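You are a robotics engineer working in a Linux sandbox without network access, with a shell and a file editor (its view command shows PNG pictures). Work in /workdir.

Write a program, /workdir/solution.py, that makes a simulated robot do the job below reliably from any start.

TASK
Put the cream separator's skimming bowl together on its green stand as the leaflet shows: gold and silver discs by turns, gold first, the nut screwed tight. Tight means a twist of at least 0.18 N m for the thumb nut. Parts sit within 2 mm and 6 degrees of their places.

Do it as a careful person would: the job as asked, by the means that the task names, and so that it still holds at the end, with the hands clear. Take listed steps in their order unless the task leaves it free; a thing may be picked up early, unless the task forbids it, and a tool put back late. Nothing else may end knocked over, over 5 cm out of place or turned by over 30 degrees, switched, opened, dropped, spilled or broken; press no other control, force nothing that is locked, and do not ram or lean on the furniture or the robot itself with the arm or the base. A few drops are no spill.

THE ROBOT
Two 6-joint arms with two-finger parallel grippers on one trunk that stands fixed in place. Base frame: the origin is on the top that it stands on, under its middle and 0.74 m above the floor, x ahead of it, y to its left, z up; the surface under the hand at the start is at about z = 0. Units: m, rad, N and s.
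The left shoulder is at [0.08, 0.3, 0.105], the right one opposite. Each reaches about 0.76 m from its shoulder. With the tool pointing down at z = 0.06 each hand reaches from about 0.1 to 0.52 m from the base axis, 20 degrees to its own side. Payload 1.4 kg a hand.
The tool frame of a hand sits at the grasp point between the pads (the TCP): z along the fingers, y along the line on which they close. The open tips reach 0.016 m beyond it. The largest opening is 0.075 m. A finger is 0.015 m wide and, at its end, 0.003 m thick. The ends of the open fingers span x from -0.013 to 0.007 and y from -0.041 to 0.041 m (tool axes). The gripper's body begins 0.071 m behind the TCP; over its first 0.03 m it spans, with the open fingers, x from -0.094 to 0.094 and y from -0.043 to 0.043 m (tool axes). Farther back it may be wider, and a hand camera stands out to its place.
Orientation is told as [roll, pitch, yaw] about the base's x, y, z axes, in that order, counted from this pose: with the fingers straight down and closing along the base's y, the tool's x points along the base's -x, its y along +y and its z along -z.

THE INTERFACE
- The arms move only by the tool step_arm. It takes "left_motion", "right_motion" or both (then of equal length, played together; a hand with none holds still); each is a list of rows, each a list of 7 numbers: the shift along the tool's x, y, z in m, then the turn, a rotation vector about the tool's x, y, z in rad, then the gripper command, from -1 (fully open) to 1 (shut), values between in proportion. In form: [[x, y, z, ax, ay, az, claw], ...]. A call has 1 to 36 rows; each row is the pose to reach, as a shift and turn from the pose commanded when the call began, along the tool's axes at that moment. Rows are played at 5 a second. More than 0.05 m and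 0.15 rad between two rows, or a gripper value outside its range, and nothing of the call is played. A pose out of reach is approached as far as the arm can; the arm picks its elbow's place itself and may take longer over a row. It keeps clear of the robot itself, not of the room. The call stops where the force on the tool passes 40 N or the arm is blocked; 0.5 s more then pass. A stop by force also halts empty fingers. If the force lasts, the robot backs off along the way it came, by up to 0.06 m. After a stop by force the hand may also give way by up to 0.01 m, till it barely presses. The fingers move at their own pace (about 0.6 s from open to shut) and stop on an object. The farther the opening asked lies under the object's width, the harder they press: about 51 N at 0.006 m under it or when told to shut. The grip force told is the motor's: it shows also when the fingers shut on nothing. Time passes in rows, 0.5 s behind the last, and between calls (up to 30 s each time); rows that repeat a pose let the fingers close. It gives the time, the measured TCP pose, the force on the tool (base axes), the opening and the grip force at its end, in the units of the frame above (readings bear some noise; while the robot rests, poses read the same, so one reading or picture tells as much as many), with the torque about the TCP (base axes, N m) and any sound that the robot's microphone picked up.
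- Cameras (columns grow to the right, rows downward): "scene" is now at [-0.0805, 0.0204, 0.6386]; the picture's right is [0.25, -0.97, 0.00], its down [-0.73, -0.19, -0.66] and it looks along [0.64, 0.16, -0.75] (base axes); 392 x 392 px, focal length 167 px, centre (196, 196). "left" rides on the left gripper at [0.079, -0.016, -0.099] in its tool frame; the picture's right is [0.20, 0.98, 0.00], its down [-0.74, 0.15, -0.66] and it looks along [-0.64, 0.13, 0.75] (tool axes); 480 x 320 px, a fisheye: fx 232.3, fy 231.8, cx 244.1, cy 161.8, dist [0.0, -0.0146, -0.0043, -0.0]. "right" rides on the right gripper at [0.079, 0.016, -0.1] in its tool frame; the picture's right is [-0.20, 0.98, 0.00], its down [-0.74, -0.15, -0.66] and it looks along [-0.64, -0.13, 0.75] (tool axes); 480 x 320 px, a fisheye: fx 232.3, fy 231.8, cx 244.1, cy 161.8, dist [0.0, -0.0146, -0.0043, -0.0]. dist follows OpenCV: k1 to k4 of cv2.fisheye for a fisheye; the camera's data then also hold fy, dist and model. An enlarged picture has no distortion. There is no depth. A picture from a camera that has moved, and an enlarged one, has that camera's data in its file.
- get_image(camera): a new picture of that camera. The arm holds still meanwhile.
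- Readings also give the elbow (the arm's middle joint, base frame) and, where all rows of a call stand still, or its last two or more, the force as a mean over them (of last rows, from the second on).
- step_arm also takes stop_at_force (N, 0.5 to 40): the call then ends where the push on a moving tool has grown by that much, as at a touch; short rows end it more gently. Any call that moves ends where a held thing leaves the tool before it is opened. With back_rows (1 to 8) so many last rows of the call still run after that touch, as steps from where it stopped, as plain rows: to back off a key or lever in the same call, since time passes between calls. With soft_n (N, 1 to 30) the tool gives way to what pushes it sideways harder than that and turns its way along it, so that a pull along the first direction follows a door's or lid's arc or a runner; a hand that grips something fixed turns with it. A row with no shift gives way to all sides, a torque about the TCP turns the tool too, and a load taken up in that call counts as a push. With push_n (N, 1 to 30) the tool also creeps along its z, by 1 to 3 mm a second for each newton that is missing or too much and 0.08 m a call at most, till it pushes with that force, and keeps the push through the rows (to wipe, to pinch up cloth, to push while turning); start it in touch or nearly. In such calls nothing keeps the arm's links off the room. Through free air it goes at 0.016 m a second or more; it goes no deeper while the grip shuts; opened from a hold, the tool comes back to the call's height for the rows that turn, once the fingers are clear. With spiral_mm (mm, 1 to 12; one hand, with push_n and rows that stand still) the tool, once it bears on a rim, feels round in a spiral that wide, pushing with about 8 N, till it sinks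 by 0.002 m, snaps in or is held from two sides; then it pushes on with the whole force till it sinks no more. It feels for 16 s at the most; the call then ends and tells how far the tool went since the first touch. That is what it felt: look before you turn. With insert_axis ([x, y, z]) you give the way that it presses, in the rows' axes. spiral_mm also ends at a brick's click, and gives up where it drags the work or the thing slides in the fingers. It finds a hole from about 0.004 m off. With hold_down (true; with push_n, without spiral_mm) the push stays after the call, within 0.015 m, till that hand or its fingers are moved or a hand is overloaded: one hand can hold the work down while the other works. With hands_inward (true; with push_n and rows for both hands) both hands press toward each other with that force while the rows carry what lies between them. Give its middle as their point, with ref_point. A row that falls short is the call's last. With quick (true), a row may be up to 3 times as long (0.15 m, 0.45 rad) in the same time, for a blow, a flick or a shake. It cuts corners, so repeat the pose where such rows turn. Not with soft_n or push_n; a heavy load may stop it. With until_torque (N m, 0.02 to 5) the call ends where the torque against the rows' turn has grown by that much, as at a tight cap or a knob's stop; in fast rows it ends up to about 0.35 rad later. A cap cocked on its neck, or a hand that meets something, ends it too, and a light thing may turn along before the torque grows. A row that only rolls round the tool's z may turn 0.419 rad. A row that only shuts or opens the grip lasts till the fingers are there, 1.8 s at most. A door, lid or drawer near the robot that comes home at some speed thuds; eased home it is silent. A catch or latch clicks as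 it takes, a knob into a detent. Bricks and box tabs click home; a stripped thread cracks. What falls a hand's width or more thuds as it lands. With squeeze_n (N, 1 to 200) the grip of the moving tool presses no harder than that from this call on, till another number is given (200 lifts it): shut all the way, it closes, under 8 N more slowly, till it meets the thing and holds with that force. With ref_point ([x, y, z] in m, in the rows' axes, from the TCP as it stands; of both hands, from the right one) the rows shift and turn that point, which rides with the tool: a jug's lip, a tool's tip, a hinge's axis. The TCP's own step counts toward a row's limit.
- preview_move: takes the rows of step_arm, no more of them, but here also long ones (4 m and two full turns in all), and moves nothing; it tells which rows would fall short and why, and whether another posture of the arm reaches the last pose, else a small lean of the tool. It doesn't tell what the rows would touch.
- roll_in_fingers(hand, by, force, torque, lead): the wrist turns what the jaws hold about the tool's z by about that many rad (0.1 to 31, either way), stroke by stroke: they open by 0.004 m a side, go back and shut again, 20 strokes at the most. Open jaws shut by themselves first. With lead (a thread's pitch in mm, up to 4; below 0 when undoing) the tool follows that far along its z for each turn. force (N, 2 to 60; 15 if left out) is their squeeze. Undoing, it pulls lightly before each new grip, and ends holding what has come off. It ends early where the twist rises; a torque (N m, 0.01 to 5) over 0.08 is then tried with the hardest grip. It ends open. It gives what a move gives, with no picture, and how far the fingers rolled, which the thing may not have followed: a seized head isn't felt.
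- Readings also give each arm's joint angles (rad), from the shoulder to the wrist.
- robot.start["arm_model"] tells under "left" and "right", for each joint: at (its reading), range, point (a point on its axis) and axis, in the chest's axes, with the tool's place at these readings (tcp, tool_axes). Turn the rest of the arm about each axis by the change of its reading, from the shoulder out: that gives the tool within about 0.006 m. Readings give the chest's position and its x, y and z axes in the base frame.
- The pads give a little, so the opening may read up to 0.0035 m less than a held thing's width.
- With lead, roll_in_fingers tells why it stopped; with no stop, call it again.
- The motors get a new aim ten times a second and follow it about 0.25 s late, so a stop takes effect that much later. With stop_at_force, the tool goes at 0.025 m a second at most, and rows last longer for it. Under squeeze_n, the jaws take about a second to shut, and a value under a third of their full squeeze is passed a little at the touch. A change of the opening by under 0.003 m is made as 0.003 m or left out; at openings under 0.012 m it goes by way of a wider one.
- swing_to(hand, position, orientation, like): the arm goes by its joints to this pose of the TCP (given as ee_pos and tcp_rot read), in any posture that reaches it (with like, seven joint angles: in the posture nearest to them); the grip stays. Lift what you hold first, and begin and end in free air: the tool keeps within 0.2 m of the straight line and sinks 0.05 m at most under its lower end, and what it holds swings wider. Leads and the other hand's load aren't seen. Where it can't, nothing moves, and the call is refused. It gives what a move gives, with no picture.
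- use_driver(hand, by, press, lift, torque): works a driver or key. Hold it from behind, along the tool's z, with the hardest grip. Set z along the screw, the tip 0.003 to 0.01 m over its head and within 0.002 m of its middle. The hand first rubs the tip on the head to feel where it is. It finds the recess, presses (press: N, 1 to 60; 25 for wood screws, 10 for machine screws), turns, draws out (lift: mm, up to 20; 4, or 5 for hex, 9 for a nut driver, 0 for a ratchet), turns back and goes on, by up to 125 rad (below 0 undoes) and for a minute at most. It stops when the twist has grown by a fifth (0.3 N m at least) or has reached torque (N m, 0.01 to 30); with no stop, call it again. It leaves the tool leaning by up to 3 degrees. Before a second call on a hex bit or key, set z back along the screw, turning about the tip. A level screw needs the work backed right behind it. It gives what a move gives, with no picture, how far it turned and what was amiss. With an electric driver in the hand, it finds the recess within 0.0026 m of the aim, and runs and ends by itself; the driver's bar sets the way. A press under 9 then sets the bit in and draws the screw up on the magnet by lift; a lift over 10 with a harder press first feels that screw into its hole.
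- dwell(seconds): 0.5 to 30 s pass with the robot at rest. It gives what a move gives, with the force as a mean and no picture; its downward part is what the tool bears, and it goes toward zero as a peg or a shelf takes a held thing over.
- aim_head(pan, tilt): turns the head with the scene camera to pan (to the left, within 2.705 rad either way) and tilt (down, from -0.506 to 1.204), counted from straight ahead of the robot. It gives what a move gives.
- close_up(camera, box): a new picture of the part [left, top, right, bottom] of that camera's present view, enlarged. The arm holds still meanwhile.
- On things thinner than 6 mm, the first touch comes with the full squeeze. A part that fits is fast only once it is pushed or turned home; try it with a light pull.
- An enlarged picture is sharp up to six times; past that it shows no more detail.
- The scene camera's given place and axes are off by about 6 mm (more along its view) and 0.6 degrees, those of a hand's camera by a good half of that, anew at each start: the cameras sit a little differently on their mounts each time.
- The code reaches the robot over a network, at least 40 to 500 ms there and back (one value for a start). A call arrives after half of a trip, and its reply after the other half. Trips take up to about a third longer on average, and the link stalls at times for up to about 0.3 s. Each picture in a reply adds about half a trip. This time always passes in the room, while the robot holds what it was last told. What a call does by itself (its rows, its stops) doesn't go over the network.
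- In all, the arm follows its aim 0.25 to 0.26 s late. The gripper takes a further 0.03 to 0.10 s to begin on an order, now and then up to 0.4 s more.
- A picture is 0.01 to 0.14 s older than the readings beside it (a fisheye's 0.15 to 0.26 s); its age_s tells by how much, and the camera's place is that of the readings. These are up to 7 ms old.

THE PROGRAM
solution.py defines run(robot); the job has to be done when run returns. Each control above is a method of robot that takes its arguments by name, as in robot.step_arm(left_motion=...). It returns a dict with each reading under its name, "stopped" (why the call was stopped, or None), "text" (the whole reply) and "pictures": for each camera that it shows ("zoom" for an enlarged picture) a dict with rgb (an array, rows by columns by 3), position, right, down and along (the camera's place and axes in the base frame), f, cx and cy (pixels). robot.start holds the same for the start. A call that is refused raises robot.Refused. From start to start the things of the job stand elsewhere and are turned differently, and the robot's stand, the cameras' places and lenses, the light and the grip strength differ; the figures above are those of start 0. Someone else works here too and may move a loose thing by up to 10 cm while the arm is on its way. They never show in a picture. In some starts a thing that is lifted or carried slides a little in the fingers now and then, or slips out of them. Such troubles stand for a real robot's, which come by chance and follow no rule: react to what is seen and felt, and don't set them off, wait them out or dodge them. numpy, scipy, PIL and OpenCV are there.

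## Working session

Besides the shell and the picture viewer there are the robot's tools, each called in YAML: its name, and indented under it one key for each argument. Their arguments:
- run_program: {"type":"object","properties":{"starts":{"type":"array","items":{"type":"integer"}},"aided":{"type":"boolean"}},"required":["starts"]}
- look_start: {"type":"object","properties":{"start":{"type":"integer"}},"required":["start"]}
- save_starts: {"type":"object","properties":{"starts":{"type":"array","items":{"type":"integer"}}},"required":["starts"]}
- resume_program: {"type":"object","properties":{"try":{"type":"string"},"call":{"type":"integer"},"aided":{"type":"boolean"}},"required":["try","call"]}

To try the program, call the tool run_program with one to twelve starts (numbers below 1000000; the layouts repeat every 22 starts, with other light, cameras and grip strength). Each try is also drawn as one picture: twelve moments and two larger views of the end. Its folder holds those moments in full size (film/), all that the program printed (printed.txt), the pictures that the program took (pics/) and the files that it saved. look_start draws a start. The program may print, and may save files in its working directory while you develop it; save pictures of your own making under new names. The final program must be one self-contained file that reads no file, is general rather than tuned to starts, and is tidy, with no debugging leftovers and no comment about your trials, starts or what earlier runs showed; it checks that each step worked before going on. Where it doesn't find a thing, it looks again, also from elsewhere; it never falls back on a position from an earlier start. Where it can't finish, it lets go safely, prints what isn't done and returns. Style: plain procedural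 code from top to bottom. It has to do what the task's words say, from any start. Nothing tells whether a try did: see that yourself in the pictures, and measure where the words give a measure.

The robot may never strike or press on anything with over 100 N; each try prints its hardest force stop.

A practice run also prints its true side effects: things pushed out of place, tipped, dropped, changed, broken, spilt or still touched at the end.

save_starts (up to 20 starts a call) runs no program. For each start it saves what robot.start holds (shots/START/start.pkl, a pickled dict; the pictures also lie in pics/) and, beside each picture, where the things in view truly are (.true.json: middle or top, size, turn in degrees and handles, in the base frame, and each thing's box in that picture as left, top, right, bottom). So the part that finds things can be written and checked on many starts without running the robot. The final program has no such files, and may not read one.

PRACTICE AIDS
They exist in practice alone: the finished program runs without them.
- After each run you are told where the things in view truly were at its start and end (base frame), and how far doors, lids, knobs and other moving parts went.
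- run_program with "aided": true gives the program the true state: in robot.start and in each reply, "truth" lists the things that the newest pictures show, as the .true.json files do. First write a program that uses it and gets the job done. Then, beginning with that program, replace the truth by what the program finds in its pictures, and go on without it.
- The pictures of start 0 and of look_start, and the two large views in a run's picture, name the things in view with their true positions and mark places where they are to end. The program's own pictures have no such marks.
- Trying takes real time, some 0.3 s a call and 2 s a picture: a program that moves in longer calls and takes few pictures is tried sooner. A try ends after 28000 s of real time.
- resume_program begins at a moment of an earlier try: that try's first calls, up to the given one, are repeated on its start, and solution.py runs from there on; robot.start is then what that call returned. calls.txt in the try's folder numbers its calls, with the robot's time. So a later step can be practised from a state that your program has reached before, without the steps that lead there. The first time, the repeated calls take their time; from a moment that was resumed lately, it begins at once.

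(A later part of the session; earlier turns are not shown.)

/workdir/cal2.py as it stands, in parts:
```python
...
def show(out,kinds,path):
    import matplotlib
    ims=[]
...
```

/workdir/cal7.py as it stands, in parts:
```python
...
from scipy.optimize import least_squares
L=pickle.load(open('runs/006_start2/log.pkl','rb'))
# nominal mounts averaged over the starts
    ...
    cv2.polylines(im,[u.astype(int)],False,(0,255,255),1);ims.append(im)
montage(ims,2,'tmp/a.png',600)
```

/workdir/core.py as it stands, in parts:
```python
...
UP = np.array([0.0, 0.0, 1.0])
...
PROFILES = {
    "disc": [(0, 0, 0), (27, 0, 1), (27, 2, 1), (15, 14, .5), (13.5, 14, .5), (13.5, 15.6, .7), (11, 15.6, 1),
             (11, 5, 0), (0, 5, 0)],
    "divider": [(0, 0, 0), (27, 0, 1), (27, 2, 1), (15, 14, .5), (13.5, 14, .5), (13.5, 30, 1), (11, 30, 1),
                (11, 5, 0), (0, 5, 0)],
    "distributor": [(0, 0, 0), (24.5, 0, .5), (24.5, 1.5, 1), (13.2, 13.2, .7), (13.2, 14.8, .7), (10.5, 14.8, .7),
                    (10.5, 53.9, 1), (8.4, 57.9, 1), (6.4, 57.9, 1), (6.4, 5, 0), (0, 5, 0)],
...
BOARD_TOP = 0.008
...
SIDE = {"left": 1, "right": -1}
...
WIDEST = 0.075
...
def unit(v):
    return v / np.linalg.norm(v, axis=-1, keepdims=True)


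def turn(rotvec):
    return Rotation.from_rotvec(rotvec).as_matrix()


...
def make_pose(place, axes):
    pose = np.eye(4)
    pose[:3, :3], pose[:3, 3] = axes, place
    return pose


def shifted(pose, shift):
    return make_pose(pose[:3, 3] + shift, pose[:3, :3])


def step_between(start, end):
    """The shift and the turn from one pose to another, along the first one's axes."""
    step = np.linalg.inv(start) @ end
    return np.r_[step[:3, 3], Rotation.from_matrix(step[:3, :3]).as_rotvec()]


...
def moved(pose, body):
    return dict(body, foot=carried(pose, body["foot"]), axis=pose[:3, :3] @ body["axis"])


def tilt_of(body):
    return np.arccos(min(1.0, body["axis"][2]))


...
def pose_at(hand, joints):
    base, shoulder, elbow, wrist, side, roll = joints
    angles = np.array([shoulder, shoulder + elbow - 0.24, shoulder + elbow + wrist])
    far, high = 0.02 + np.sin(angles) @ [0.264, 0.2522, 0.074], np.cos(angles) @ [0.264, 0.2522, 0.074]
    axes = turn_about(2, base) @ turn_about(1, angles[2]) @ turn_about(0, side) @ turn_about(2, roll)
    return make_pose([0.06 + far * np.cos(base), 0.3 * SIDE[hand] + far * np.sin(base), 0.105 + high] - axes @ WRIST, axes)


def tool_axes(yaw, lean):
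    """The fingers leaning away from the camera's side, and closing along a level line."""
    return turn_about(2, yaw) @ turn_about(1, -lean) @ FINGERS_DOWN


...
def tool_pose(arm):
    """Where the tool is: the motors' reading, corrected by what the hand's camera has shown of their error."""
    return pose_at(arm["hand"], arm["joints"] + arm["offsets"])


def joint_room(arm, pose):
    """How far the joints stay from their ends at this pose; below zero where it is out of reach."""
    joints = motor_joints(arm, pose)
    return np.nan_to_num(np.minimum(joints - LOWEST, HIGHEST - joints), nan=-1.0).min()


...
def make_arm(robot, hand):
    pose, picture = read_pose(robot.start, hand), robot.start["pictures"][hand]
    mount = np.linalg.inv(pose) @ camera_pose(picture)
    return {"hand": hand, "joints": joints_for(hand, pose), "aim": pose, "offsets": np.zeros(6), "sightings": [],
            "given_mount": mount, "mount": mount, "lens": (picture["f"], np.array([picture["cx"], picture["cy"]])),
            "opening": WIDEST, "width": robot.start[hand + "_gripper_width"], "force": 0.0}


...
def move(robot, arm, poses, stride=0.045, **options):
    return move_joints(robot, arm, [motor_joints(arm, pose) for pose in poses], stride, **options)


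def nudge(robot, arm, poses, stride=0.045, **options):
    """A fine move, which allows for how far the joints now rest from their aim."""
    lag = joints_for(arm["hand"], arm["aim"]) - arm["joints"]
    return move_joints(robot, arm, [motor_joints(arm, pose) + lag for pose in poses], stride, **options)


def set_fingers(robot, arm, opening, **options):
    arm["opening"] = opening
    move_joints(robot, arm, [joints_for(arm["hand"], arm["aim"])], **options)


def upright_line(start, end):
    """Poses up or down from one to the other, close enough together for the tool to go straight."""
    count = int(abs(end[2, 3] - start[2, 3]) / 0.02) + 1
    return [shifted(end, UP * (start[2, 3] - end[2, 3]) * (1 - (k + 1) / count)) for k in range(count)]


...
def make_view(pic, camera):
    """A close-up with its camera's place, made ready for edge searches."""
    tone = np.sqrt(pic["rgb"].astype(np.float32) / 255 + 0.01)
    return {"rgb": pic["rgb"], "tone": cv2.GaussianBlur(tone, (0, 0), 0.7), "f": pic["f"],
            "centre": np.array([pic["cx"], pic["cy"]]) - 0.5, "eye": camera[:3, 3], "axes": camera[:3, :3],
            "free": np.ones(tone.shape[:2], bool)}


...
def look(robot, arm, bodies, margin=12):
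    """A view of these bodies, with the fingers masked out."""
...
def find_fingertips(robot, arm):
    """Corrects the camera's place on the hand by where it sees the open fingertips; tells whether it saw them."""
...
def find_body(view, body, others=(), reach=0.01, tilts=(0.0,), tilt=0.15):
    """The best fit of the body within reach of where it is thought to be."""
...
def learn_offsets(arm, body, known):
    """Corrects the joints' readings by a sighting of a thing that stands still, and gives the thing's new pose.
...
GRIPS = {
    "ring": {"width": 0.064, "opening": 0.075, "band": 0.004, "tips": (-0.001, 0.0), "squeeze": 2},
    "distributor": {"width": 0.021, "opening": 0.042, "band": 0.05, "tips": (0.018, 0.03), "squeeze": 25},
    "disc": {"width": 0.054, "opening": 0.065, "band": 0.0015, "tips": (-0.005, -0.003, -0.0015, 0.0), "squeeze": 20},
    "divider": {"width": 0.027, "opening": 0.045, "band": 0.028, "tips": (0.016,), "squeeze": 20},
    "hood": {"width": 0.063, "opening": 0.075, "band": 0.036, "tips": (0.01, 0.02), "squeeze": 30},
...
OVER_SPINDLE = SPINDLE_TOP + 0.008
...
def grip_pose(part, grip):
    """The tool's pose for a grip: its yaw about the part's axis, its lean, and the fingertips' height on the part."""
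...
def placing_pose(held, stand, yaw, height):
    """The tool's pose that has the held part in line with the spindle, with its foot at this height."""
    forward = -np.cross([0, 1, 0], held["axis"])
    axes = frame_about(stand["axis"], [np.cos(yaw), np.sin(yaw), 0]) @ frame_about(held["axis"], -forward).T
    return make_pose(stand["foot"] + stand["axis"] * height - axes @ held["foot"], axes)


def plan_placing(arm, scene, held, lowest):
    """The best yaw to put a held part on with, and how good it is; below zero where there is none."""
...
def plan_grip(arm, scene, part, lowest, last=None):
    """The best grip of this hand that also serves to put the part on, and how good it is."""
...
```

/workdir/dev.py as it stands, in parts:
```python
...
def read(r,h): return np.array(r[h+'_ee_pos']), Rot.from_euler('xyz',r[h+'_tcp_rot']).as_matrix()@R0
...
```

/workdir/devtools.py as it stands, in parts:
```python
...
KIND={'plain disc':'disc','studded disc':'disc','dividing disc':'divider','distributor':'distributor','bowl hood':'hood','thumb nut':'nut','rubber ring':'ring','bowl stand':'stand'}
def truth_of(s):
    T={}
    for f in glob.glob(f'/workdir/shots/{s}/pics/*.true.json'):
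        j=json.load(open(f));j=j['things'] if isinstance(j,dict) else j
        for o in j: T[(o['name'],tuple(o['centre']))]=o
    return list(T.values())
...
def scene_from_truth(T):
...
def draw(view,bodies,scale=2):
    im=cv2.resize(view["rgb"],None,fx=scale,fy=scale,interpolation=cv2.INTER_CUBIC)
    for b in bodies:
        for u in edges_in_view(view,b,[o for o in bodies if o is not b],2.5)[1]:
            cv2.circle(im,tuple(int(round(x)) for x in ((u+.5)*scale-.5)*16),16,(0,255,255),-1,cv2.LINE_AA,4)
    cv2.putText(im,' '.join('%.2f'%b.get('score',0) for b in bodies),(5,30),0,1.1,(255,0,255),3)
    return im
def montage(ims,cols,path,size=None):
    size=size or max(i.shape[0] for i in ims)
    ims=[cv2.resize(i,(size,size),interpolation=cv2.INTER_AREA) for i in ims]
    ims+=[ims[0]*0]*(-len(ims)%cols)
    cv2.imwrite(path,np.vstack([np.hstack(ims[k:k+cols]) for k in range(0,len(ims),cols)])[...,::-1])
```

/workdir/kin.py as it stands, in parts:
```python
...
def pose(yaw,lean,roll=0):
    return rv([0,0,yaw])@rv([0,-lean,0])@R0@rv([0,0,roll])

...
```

```bash
cd /workdir
cat > src/g_steps.py <<'E'


# ---------------------------------------------------------------- taking a part and putting it on

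TRAVEL_HEIGHT = 0.15


def raised(arm, pose, height=TRAVEL_HEIGHT):
    """The pose lifted to this height, leaning outward as far as it takes to reach it."""
    across = unit(np.cross(pose[:3, 3] - [0.06, 0.3 * SIDE[arm["hand"]], 0], UP))
    for lean in np.arange(0, 1, 0.03):
        high = make_pose([*pose[:2, 3], max(height, pose[2, 3])], turn(across * lean) @ pose[:3, :3])
        if joint_room(arm, high) > 0.04:
            break
    return high


def travel(robot, arm, goal, height=TRAVEL_HEIGHT):
    """Goes to the goal over the top of everything on the table."""
    here = tool_pose(arm)
    poses = [raised(arm, here, height)] if here[2, 3] < height - 0.01 else []
    poses += [raised(arm, goal, height)] if goal[2, 3] < height - 0.01 else []
    return move(robot, arm, poses + [goal, goal])


def rest_pose(hand):
    return make_pose([0.24, 0.5 * SIDE[hand], 0.2], tool_axes(0.85 * SIDE[hand], 0.2))


def height_of(kind):
    return max(z for _, z, _ in PROFILES[kind]) * 1e-3


def assembly(scene):
    """The stand with what shows of the parts that are on it, as one body."""
    placed, gap = scene["placed"], [(np.nan, np.nan, 0)]
    shown = placed[-1:] + [(kind, z) for kind, z in placed[:-1] if kind == "distributor" and placed[-1][0] != "hood"]
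    shape = list(PROFILES["stand"])
    for kind, height in shown:
        shape += gap + [(r, z + height * 1e3, weight) for r, z, weight in PROFILES[kind]]
    discs = [height * 1e3 for kind, height in placed if kind in ("disc", "divider")]
    if len(discs) > 1 and placed[-1][0] != "hood":
        shape += gap + [(0, discs[0], 0), (26.9, discs[0], 0), (26.9, discs[-1], 0), (0, discs[-1], 0)]
    return dict(scene["stand"], shape=shape)


def resting(part):
    """The part at the height of the surface that it evidently rests on."""
    low = part["foot"][2] - GRIPS[part["kind"]]["width"] / 2 * np.sin(tilt_of(part)) * (tilt_of(part) > 0.06)
    levels = np.array([0, BOARD_TOP, 0.017 if part["kind"] == "ring" else 0.018])
    level = levels[np.abs(levels - low).argmin()]
    return dict(part, foot=part["foot"] + UP * (level - low), axis=part["axis"] if tilt_of(part) > 0.06 else UP)


def sight_part(robot, arm, scene, part, guess, reach):
    """Finds the part with the hand's camera; gives its pose, or None if it is not there."""
    view = look(robot, arm, [guess], 12 + reach * 1500)
    others = [dict(other, foot=other["foot"] + guess["foot"] - part["foot"]) for other in scene["parts"]
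              if other is not part and np.linalg.norm(other["foot"] - part["foot"]) < 0.1]
    found = find_body(view, guess, others, reach, (0, 0.2) if reach > 0.012 else (0,))
    trace("sight", arm, view, [found], guess=guess)  #dev
    if found["score"] < 0.5:
        return None
    upright = tilt_of(part) < 0.03
    return learn_offsets(arm, found, (*part["foot"][:2], part["foot"][2] if upright else None))


def take(robot, arm, scene, part, grip):
    """Grips the part and lifts it; gives its pose in the tool's frame, or None."""
    rules = GRIPS[part["kind"]]
    rise = max(0.045, height_of(part["kind"]) + 0.018 - grip[2])
    arm["opening"] = rules["opening"]
    travel(robot, arm, shifted(grip_pose(part, grip), UP * rise))
    found = sight_part(robot, arm, scene, part, part, 0.025)
    if found is None:
        return None
    above = shifted(grip_pose(found, grip), UP * rise)
    near = shifted(grip_pose(found, grip), UP * 0.012)
    move(robot, arm, [above] + upright_line(above, near) + [near], 0.02)
    for _ in range(3):
        found = sight_part(robot, arm, scene, part, found, 0.006)
        if found is None:
            return None
        goal = grip_pose(found, grip)
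        miss = (goal - tool_pose(arm))[:2, 3]
        trace("miss", arm, miss=miss * 1e3)  #dev
        if np.linalg.norm(miss) < 0.002:
            break
        nudge(robot, arm, [shifted(goal, UP * 0.012)] * 2)
    goal = shifted(goal, -UP * 0.001 * (grip[2] > -0.002 and part["kind"] == "disc"))
    nudge(robot, arm, [goal, goal], 0.007)
    trace("down", arm, err=step_between(goal, tool_pose(arm)) * 1e3)  #dev
    snap(robot, arm, [found], "down")  #dev
    set_fingers(robot, arm, 0.0, squeeze_n=rules["squeeze"])
    trace("shut", arm)  #dev
    snap(robot, arm, [found], "shut")  #dev
    if abs(arm["width"] - rules["width"]) > 0.006 and part["kind"] != "ring":
        return None
    here = tool_pose(arm)
    nudge(robot, arm, upright_line(here, shifted(here, UP * 0.04)), 0.012)
    return dict(moved(np.linalg.inv(here), found), source=part)


def sight_both(robot, arm, scene, held, stand, reach):
    """Finds the held part and the stand in one picture; gives both, or None for what is not seen."""
    part = moved(tool_pose(arm), held)
    view = look(robot, arm, [part, stand], 6 + reach * 700)
    part = find_body(view, moved(tool_pose(arm), held), [stand], 0.006)
    found = find_body(view, stand, [part], reach, tilt=0.05)
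    trace("both", arm, view, [part, found], guess=stand)  #dev
    held = moved(np.linalg.inv(tool_pose(arm)), part) if part["score"] > 0.4 else None
    if found["score"] < 0.4:
        return held, None
    return held, learn_offsets(arm, found, (*scene["stand"]["foot"][:2], 0.0))


def put_on(robot, arm, scene, held, levels, release):
    """Lines the held part up with the spindle at each of the levels, lowers it and lets it go."""
    kind, stand = held["kind"], dict(assembly(scene), foot=arm.get("stand", scene["stand"]["foot"]))
    yaw, _ = plan_placing(arm, scene, held, release)
    goal = placing_pose(held, stand, yaw, OVER_SPINDLE + 0.004)
    travel(robot, arm, goal, goal[2, 3])
    reach = 0.008 if "stand" in arm else 0.025
    for height, meeting, tolerance in levels:
        if height < OVER_SPINDLE - 0.005:
            nudge(robot, arm, upright_line(tool_pose(arm), placing_pose(held, upright, yaw, height)), 0.012)
        for _ in range(5):
            held, stand = sight_both(robot, arm, scene, held, stand, reach)
            if held is None or stand is None:
                return False
            reach, part = 0.006, moved(tool_pose(arm), held)
            upright = dict(stand, foot=stand["foot"] + (stand["axis"] - UP) * meeting, axis=UP)
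            miss = (part["foot"] - upright["foot"])[:2]
            trace("line up", arm, miss=miss * 1e3, z=(part["foot"] - upright["foot"])[2] * 1e3, tilt=np.degrees(part["axis"][:2]), foot=held["foot"] * 1e3)  #dev
            if np.linalg.norm(miss) < tolerance and tilt_of(part) < 0.035:
                break
            nudge(robot, arm, [placing_pose(held, upright, yaw, height)] * 2)
    arm["stand"] = upright["foot"]
    goal = placing_pose(held, upright, yaw, release)
    nudge(robot, arm, upright_line(tool_pose(arm), goal), 0.01)
    trace("lowered", arm, err=step_between(goal, tool_pose(arm)) * 1e3)  #dev
    snap(robot, arm, [moved(tool_pose(arm), held), stand], "lowered")  #dev
    if kind == "nut":  #dev
        return True  #dev
    set_fingers(robot, arm, min(WIDEST, GRIPS[kind]["width"] + 0.01))
    here = tool_pose(arm)
    move(robot, arm, upright_line(here, shifted(here, UP * 0.04)), 0.02)
    return True
E
cat > build.py <<'E'
import glob,sys
src=''.join(open(f).read() for f in sorted(glob.glob('/workdir/src/[a-z]_*.py')))
open('/workdir/core.py','w').write(src)
open('/workdir/final.py','w').write(''.join(l for l in src.splitlines(True) if not l.rstrip().endswith('#dev')))
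E
cat >> devtools.py <<'E'

class Spy:
    """logs every call"""
    def __init__(s,robot):
        s.r=robot;s.start=robot.start;s.Refused=robot.Refused;s.calls=[];s.views=[];s.n=0;s.last=robot.start;s.truth=robot.start.get('truth');s.pic=None
        s.f=open('log.txt','w');core.trace=s.trace;core.snap=s.snap;core.keep=s.keep;s.t0=time.process_time()
    def __getattr__(s,name):
        def call(**k):
            r=getattr(s.r,name)(**k);s.n+=1
            s.calls.append((name,k,{a:b for a,b in r.items() if a!='pictures'}))
            if 'clock' in r and name!='close_up': s.last=r
            if r.get('truth'): s.truth=r['truth']
            if r.get('stopped'): s.say('STOPPED',r['stopped'])
            extra=[l for l in r['text'].splitlines() if not l.startswith(('clock','left','right','chest','head','pictures','truth','zoom')) and l.strip()]
            if extra and name!='close_up': s.say('TEXT',' | '.join(extra)[:300])
            return r
        return call
    def say(s,*a): print(f"[{s.n} {s.last.get('clock')}]",*a,file=s.f,flush=True)
    def trace(s,tag,arm=None,view=None,bodies=(),guess=None,**k):
        o=[tag]
        if arm:
            h=arm['hand'];o+=[h[0].upper()]
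            if view is None:
                o+=['w%.1f g%.0f'%(arm['width']*1e3,arm['force']),'F',s.last.get(h+'_contact_force'),'lag',np.round((arm['aim']-pose_at(h,arm['joints']))[:3,3]*1e3,1)]
        for b in bodies: o+=[b['kind'],'%.2f'%b.get('score',0)]
        if guess is not None: o+=['d',np.round((bodies[-1]['foot']-guess['foot'])*1e3,1),'ax',np.round(np.degrees(bodies[-1]['axis'][:2]),1)]
        for a,b in k.items(): o+=[a,np.round(b,1) if not isinstance(b,str) else b]
        if view is not None:
            o.insert(0,f'v{len(s.views)}')
            s.views.append(dict(tag=tag,n=s.n,view={a:view[a] for a in('rgb','f','centre','eye','axes')},bodies=[{a:c for a,c in b.items() if a not in('source','info')} for b in bodies],guess=guess,truth=s.truth,arm=arm and {a:arm[a] for a in('hand','joints','offsets','mount','aim','width')}))
        s.say(*o)
    def snap(s,robot,arm,bodies,tag):
        if getattr(s,'snaps',True): s.trace(tag,arm,look(robot,arm,bodies),bodies)
    def keep(s,state):
        pickle.dump(state,open(f'state{s.n}.pkl','wb'));s.say('STATE')
    def save(s):
        s.say('cpu',round(time.process_time()-s.t0,1))
        pickle.dump(dict(calls=s.calls,views=s.views),open('log.pkl','wb'))
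def review(e):
    v=e['view'];w=make_view(dict(rgb=v['rgb'],f=v['f'],cx=v['centre'][0]+.5,cy=v['centre'][1]+.5),make_pose(v['eye'],v['axes']));return w
def which_layout(robot):
    p=[o['centre'][:2] for o in robot.start['truth'] if o['name']=='bowl stand'][0]
    return min(range(20),key=lambda s:np.linalg.norm(np.array([o['centre'][:2] for o in truth_of(s) if o['name']=='bowl stand'][0])-p))
E
cat > show.py <<'E'
# show.py run_dir idx-spec [cols size plain]
import sys; from devtools import *
L=pickle.load(open(glob.glob(f'runs/{sys.argv[1]}*')[0]+'/log.pkl','rb'))['views'];idx=[]
for p in sys.argv[2].split(','):
    a=p.split('-');idx+=list(range(int(a[0]),min(len(L),int(a[-1])+1)))
cols=int(sys.argv[3]) if len(sys.argv)>3 else 5;size=int(sys.argv[4]) if len(sys.argv)>4 else 320
ims=[]
for i in idx:
    e=L[i];im=draw(review(e),[] if len(sys.argv)>5 else e['bodies']);cv2.putText(im,f"{i} {e['tag']}",(5,im.shape[0]-15),0,1.3,(255,255,0),3);ims.append(im)
montage(ims,cols,'tmp/a.png',size)
E
cat > solution.py <<'E'
import sys; sys.path.insert(0,'/workdir')
from devtools import *
import traceback
def body(robot):
    s=which_layout(robot);S=scene_from_truth(truth_of(s));S['placed']=[]
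    arms={h:make_arm(robot,h) for h in SIDE}
    for h,a in arms.items():
        move(robot,a,[make_pose([.25,.25*SIDE[h],.17],tool_axes(0,.1))]*2)
        robot.say(h,find_fingertips(robot,a),np.round((a['mount']-a['given_mount'])[:3,3]*1e3,1))
        move(robot,a,[rest_pose(h)])
    P=lambda k:[p for p in S['parts'] if p['kind']==k]
    if s==0: todo=P('distributor')+sorted(P('disc'),key=lambda p:p['foot'][2])[:5]
    else: todo=P('ring')+P('hood')+P('nut')
    last=None;z=.040
    for p in todo:
        k=p['kind']
        levels,rel,seat={'ring':([(.128,.04,.003),(.052,.04,.001)],.043,.0324),'distributor':([(.127,.121,.001),(.095,.11,.001)],.042,.037),'disc':([(.128,.121,.003),(.09,.095,.0012)],z+.009,z),
            'hood':([(.128,.121,.003),(.075,.121,.001)],.042,.0374),'nut':([(.126,.121,.0008)],.119,.105)}[k]
        r=[(plan_grip(a,S,p,rel),a) for a in arms.values()];(g,m),a=max(r,key=lambda x:x[0][1])
        if last is not None and last is not a: travel(robot,last,rest_pose(last['hand']))
        last=a;robot.say('PART',k,p['colour'],np.round(p['foot'],3),round(np.degrees(tilt_of(p))),a['hand'],np.round(np.degrees(g[:2])),g[2],round(m,2));robot.keep((S,arms))
        held=take(robot,a,S,p,g)
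        if held is not None and put_on(robot,a,S,held,levels,rel):
            S['parts']=[q for q in S['parts'] if q is not p];S['placed'].append((k,seat));z+=.0025*(k=='disc')
            robot.snap(robot,a,[assembly(S)],'after')
            robot.say('truth',[(o['name'],o['centre'],o['tilt'],o.get('foot_top_z')) for o in robot.truth if o['name'] in KIND and np.linalg.norm(np.array(o['centre'][:2])-S['stand']['foot'][:2])<.03],np.round(np.degrees(a['offsets']),1))
        else:
            robot.say('FAILED');set_fingers(robot,a,.075)
    robot.keep((S,arms))
def run(robot):
    spy=Spy(robot)
    try: body(spy)
    except Exception: spy.say(traceback.format_exc())
    spy.save()
E
python build.py
```

```text
(no output)
```

run_program:
  starts: [0,2]
  aided: true

```text
start 0: the program ran to its end; ended at 145 s after 137 calls; force stops 0; side effects: none; picture: runs/008_start0/film.png
truly, at the start (base frame, m): bowl stand middle [0.441, 0.136, 0.061], turned -84.0 degrees; rubber ring middle [0.287, -0.114, 0.02], turned -90.0 degrees; distributor middle [0.39, -0.106, 0.037], turned -19.0 degrees; studded disc middle [0.231, 0.397, 0.016], turned -144.0 degrees; plain disc middle [0.346, 0.261, 0.016], turned 175.0 degrees; studded disc middle [0.446, 0.295, 0.026], turned -15.0 degrees; plain disc middle [0.247, 0.262, 0.015], turned 30.0 degrees; studded disc middle [0.222, -0.036, 0.012], turned -107.0 degrees; plain disc middle [0.453, 0.385, 0.026], turned 105.0 degrees; studded disc middle [0.364, 0.393, 0.026], turned 145.0 degrees; plain disc middle [0.377, -0.024, 0.026], turned -170.0 degrees; dividing disc middle [0.467, -0.024, 0.033], turned -90.0 degrees; bowl hood middle [0.474, -0.199, 0.042], turned 169.0 degrees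; thumb nut middle [0.303, -0.196, 0.015], turned 149.0 degrees; disc board middle [0.36, 0.348, 0.019], turned -95.0 degrees; hood board middle [0.377, -0.11, 0.019], turned -90.0 degrees
truly, at the end (base frame, m): bowl stand middle [0.441, 0.136, 0.061], turned -84.0 degrees; rubber ring middle [0.287, -0.114, 0.02], turned -90.0 degrees; distributor middle [0.44, 0.136, 0.07], turned 16.0 degrees; studded disc middle [0.235, 0.394, 0.016], turned -144.0 degrees; plain disc middle [0.441, 0.137, 0.055], turned -164.0 degrees; studded disc middle [0.44, 0.136, 0.059], turned -40.0 degrees; plain disc middle [0.287, 0.2, 0.008], turned 28.0 degrees; studded disc middle [0.441, 0.137, 0.052], turned -130.0 degrees; plain disc middle [0.454, 0.385, 0.026], turned 105.0 degrees; studded disc middle [0.364, 0.393, 0.026], turned 145.0 degrees; plain disc middle [0.377, -0.024, 0.026], turned -170.0 degrees; dividing disc middle [0.467, -0.024, 0.033], turned -90.0 degrees; bowl hood middle [0.474, -0.199, 0.042], turned 169.0 degrees; thumb nut middle [0.303, -0.196, 0.015], turned 149.0 degrees; bowl leaflet middle [0.618, 0.14, 0.133], turned -90.0 degrees; disc board middle [0.36, 0.348, 0.019], turned -95.0 degrees

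start 2: the program ran to its end; ended at 75 s after 70 calls; force stops 0; side effects: skim nut is still touched; picture: runs/008_start2/film.png
truly, at the start (base frame, m): bowl stand middle [0.403, 0.051, 0.061], turned 101.0 degrees; rubber ring middle [0.287, -0.214, 0.02], turned -90.0 degrees; distributor middle [0.382, -0.214, 0.037], turned -90.0 degrees; studded disc middle [0.249, 0.324, 0.016], turned 110.0 degrees; plain disc middle [0.376, 0.217, 0.026], turned -50.0 degrees; studded disc middle [0.466, 0.217, 0.026], turned -10.0 degrees; plain disc middle [0.286, 0.216, 0.026], turned 30.0 degrees; studded disc middle [0.224, -0.17, 0.013], turned -117.0 degrees; plain disc middle [0.465, 0.307, 0.026], turned 110.0 degrees; studded disc middle [0.375, 0.307, 0.026], turned 150.0 degrees; plain disc middle [0.377, -0.124, 0.026], turned -170.0 degrees; dividing disc middle [0.474, -0.077, 0.022], turned -159.0 degrees; bowl hood middle [0.48, -0.293, 0.042], turned 33.0 degrees; thumb nut middle [0.312, -0.273, 0.015], turned 91.0 degrees; disc board middle [0.375, 0.262, 0.019], turned -90.0 degrees; hood board middle [0.377, -0.21, 0.019], turned -90.0 degrees
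truly, at the end (base frame, m): bowl stand middle [0.403, 0.051, 0.061], turned 101.0 degrees; rubber ring middle [0.295, -0.21, 0.02], turned -87.0 degrees; distributor middle [0.382, -0.214, 0.037], turned -90.0 degrees; studded disc middle [0.249, 0.324, 0.016], turned 110.0 degrees; plain disc middle [0.376, 0.217, 0.026], turned -50.0 degrees; studded disc middle [0.466, 0.217, 0.026], turned -10.0 degrees; plain disc middle [0.286, 0.216, 0.026], turned 30.0 degrees; studded disc middle [0.224, -0.17, 0.013], turned -117.0 degrees; plain disc middle [0.465, 0.307, 0.026], turned 110.0 degrees; studded disc middle [0.375, 0.307, 0.026], turned 150.0 degrees; plain disc middle [0.377, -0.124, 0.026], turned -170.0 degrees; dividing disc middle [0.474, -0.077, 0.022], turned -159.0 degrees; bowl hood middle [0.402, 0.051, 0.07], turned 76.0 degrees; thumb nut middle [0.4, 0.046, 0.128], turned 135.0 degrees; bowl leaflet middle [0.618, 0.04, 0.133], turned -90.0 degrees; green t-shirt middle [0.442, 0.518, 0.038], its own corners (two of the hem, then the upper outer ends) [[0.372, 0.519, 0.006], [0.429, 0.518, 0.005], [0.469, 0.424, 0.005], [0.382, 0.6, 0.009]], the middle of its top edge [0.534, 0.512, 0.006], 21% lying open
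```

```bash
cd /workdir && cut -c1-210 runs/008_start2/log.txt; python show.py 008_start2 0-40 6 300
```

```text
[2 1.6] left True [ 3.5 -1.2 -0.1]
[5 5.5] right True [-0.4 -0.8 -2.2]
[6 7.8] PART ring None [ 0.287 -0.214  0.017] 0 right [21. 20.] -0.001 1.65
[6 7.8] STATE
[8 11.2] v0 sight R ring 0.82 d [ 6.   4.8 -0.5] ax [-0.6 -1.9]
[10 13.2] v1 sight R ring 0.78 d [-2.3  0.4 -0.5] ax [ 0.5 -0.4]
[10 13.2] miss R w75.0 g0 F [-0.3, -0.1, 1.9] lag [ 1.2  1.5 -0.3] miss [-0.9  1.9]
[12 14.5] v2 sight R ring 0.78 d [-1.9  0.7  0.4] ax [ 0.7 -0.1]
[12 14.5] miss R w75.0 g0 F [3.0, -0.4, 1.2] lag [1.1 2.  0.3] miss [-1.8  1.2]
[14 15.8] v3 sight R ring 0.79 d [-0.3 -0.9  0. ] ax [ 0.6 -0.2]
[14 15.8] miss R w75.0 g0 F [1.1, 0.3, 0.1] lag [-1.8  0.7 -0.8] miss [-3.2 -2.3]
[16 18.5] down R w75.0 g0 F [2.7, 1.5, 1.5] lag [2.7 0.5 0.1] err [ 4.4  1.2 -0.6 -6.8 16.6 -0.8]
[17 18.5] v4 down R ring 0.79
[18 21.1] shut R w45.0 g2 F [0.9, -0.1, 2.7] lag [ 1.7 -0.  -0. ]
[19 21.1] v5 shut R ring 0.79
[20 24.0] STOPPED stopped in row 5 (right hand): the held thing left the tool; the commanded pose is now the measured one
[20 24.0] TEXT stopped in row 5 (right hand): the held thing left the tool; the commanded pose is now the measured one
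[22 26.9] v6 both R ring 0.20 stand 0.83 d [-2.5 -4.9 10.1] ax [ 0.5 -0.2]
[22 26.9] FAILED
[23 28.7] PART hood None [ 0.48  -0.293  0.008] 0 right [ 1. 25.] 0.01 1.56
[23 28.7] STATE
[25 32.0] v7 sight R hood 0.78 d [11.  -0.9 -2.9] ax [-0.4  0.4]
[27 34.3] v8 sight R hood 0.84 d [-3.4 -1.7 -1.9] ax [0.3 0.3]
[27 34.3] miss R w74.9 g0 F [0.1, 0.0, 2.0] lag [ 2.   0.7 -1.9] miss [-1.1 -1. ]
[28 36.0] down R w74.9 g0 F [-1.8, -0.2, 0.8] lag [ 2.8 -0.6 -1.5] err [ 0.9  1.3 -0.1  2.6  0.   2.1]
[29 36.0] v9 down R hood 0.84
[30 37.6] shut R w62.1 g30 F [-6.7, -0.4, -0.1] lag [ 1.5 -0.7 -1.5]
[31 37.6] v10 shut R hood 0.84
[34 42.9] v11 both R hood 0.82 stand 0.85 d [0.4 0.3 4.7] ax [ 0.4 -0.3]
[34 42.9] line up R w62.1 g30 F [-6.1, -5.7, -6.4] lag [2.  0.9 1. ] miss [-4.2 -0.1] z 127.4 tilt [0.2 0.4] foot [ 6.8 -0.1 25.6]
[36 44.3] v12 both R hood 0.82 stand 0.84 d [0.6 1.4 0.1] ax [ 0.3 -0.5]
[36 44.3] line up R w62.1 g30 F [-3.2, -3.2, -3.0] lag [2.7 1.8 1.8] miss [-1.3 -2. ] z 127.1 tilt [0.2 0.3] foot [ 6.9 -0.1 25.6]
[38 46.4] v13 both R hood 0.81 stand 0.83 d [2.8 3.2 2.3] ax [-0.4 -1. ]
[38 46.4] line up R w62.1 g30 F [5.3, 6.9, -0.2] lag [4.  3.8 5.6] miss [-2.5 -4. ] z 68.9 tilt [0.9 1.1] foot [ 6.9 -0.2 25.6]
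[40 47.7] v14 both R hood 0.80 stand 0.82 d [-3.3 -1.  -0.3] ax [-0.  -0.5]
[40 47.7] line up R w62.1 g30 F [6.7, 6.2, -0.1] lag [4.7 3.5 6.3] miss [1.6 0.2] z 74.9 tilt [-0.3  0.1] foot [ 6.9 -0.2 25.6]
[42 49.0] v15 both R hood 0.80 stand 0.81 d [ 0.1 -0.2  0. ] ax [ 0.1 -0.4]
[42 49.0] line up R w62.1 g30 F [6.9, 6.9, -0.1] lag [4.3 3.8 6.4] miss [ 0.1 -0. ] z 74.9 tilt [ 0.1 -0.2] foot [ 6.9 -0.2 25.6]
[43 50.8] lowered R w62.1 g30 F [5.1, 3.9, -2.3] lag [6.5 4.2 5. ] err [ 0.6  1.2 -1.9 -5.2  4.  -3.7]
[44 50.8] v16 lowered R hood 0.80 stand 0.81
[47 53.0] v17 after R stand 0.00
[47 53.0] truth [('bowl stand', [0.403, 0.051, 0.061], 0, [0.0, 0.121]), ('bowl hood', [0.403, 0.05, 0.07], 0, [0.036, 0.103])] [ 0.5  2.1 -1.9  0.7  1.  -2.5]
[47 53.0] PART nut None [ 0.312 -0.273  0.008] 0 right [ 6. 25.] 0.003 1.56
[47 53.0] STATE
[49 56.9] v18 sight R nut 0.81 d [ 7.  -0.3  3.4] ax [0.4 0.4]
[51 58.8] v19 sight R nut 0.77 d [-1.7 -0.9 -1.2] ax [0.5 0.5]
[51 58.8] miss R w44.5 g0 F [-0.2, -0.8, 2.1] lag [ 1.9  0.8 -0.2] miss [0.3 0. ]
[52 60.3] down R w44.5 g0 F [0.6, 1.5, 2.2] lag [3.2 1.3 0.1] err [ 1.5 -0.3 -0.3  0.9  2.   8. ]
[53 60.3] v20 down R nut 0.77
[54 62.3] shut R w29.3 g16 F [2.6, 1.0, 3.4] lag [2.3 1.7 0.4]
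[55 62.3] v21 shut R nut 0.77
[58 67.4] v22 both R nut 0.87 stand 0.54 d [-0.2 -2.6 -7.5] ax [0.6 0.2]
[58 67.4] line up R w29.3 g17 F [-2.8, -1.5, -2.1] lag [ 1.3  0.4 -2. ] miss [-1.1  2.2] z 141.1 tilt [-0.5 -0.7] foot [ 2.6 -0.  21.5]
[60 68.7] v23 both R nut 0.83 stand 0.50 d [4.1 3.2 2. ] ax [-2.2 -2.2]
[60 68.7] line up R w29.3 g16 F [1.1, 0.8, 2.2] lag [ 3.1  2.8 -0.3] miss [-0.8 -1.3] z 122.8 tilt [0.9 0.9] foot [ 2.9  0.1 21. ]
[62 70.1] v24 both R nut 0.85 stand 0.50 d [-0.8 -0.1  4. ] ax [-3.1 -2.7]
[62 70.1] line up R w29.4 g17 F [5.5, 6.6, 2.5] lag [3.  2.1 4. ] miss [3.2 2.1] z 116.9 tilt [0.1 1.7] foot [ 2.9 -0.1 21.9]
[64 71.5] v25 both R nut 0.85 stand 0.49 d [-0.3 -0.  -0. ] ax [-2.7 -2.5]
[64 71.5] line up R w29.3 g17 F [4.1, 5.2, 2.0] lag [0.6 1.5 2.3] miss [2.8 0.9] z 127.2 tilt [-1.  -1.4] foot [ 2.7 -0.  22.7]
[66 72.8] v26 both R nut 0.85 stand 0.48 d [-2.   0.9 -3. ] ax [-1.7 -2.1]
[66 72.8] line up R w29.3 g17 F [-5.3, -5.4, -5.1] lag [-0.6  0.  -1.3] miss [1.5 0.2] z 132.5 tilt [-0.4 -0.8] foot [ 2.7 -0.  22.7]
[68 75.0] lowered R w29.4 g16 F [3.1, 2.2, 8.5] lag [ 1.3  3.  -1.9] err [ 2.8 -0.5 -2.1 -2.4 18.   1.1]
[69 75.0] v27 lowered R nut 0.85 stand 0.48
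[70 75.0] v28 after R stand 0.00
[70 75.0] truth [('bowl stand', [0.403, 0.051, 0.061], 0, [0.0, 0.121]), ('bowl hood', [0.402, 0.051, 0.07], 0, [0.036, 0.103]), ('thumb nut', [0.4, 0.046, 0.128], 3, [0.12, 0.136])] [ 0.5  1.7 -1.5  1.2  0.9 -
[70 75.0] STATE
[70 75.0] cpu 3.7
```

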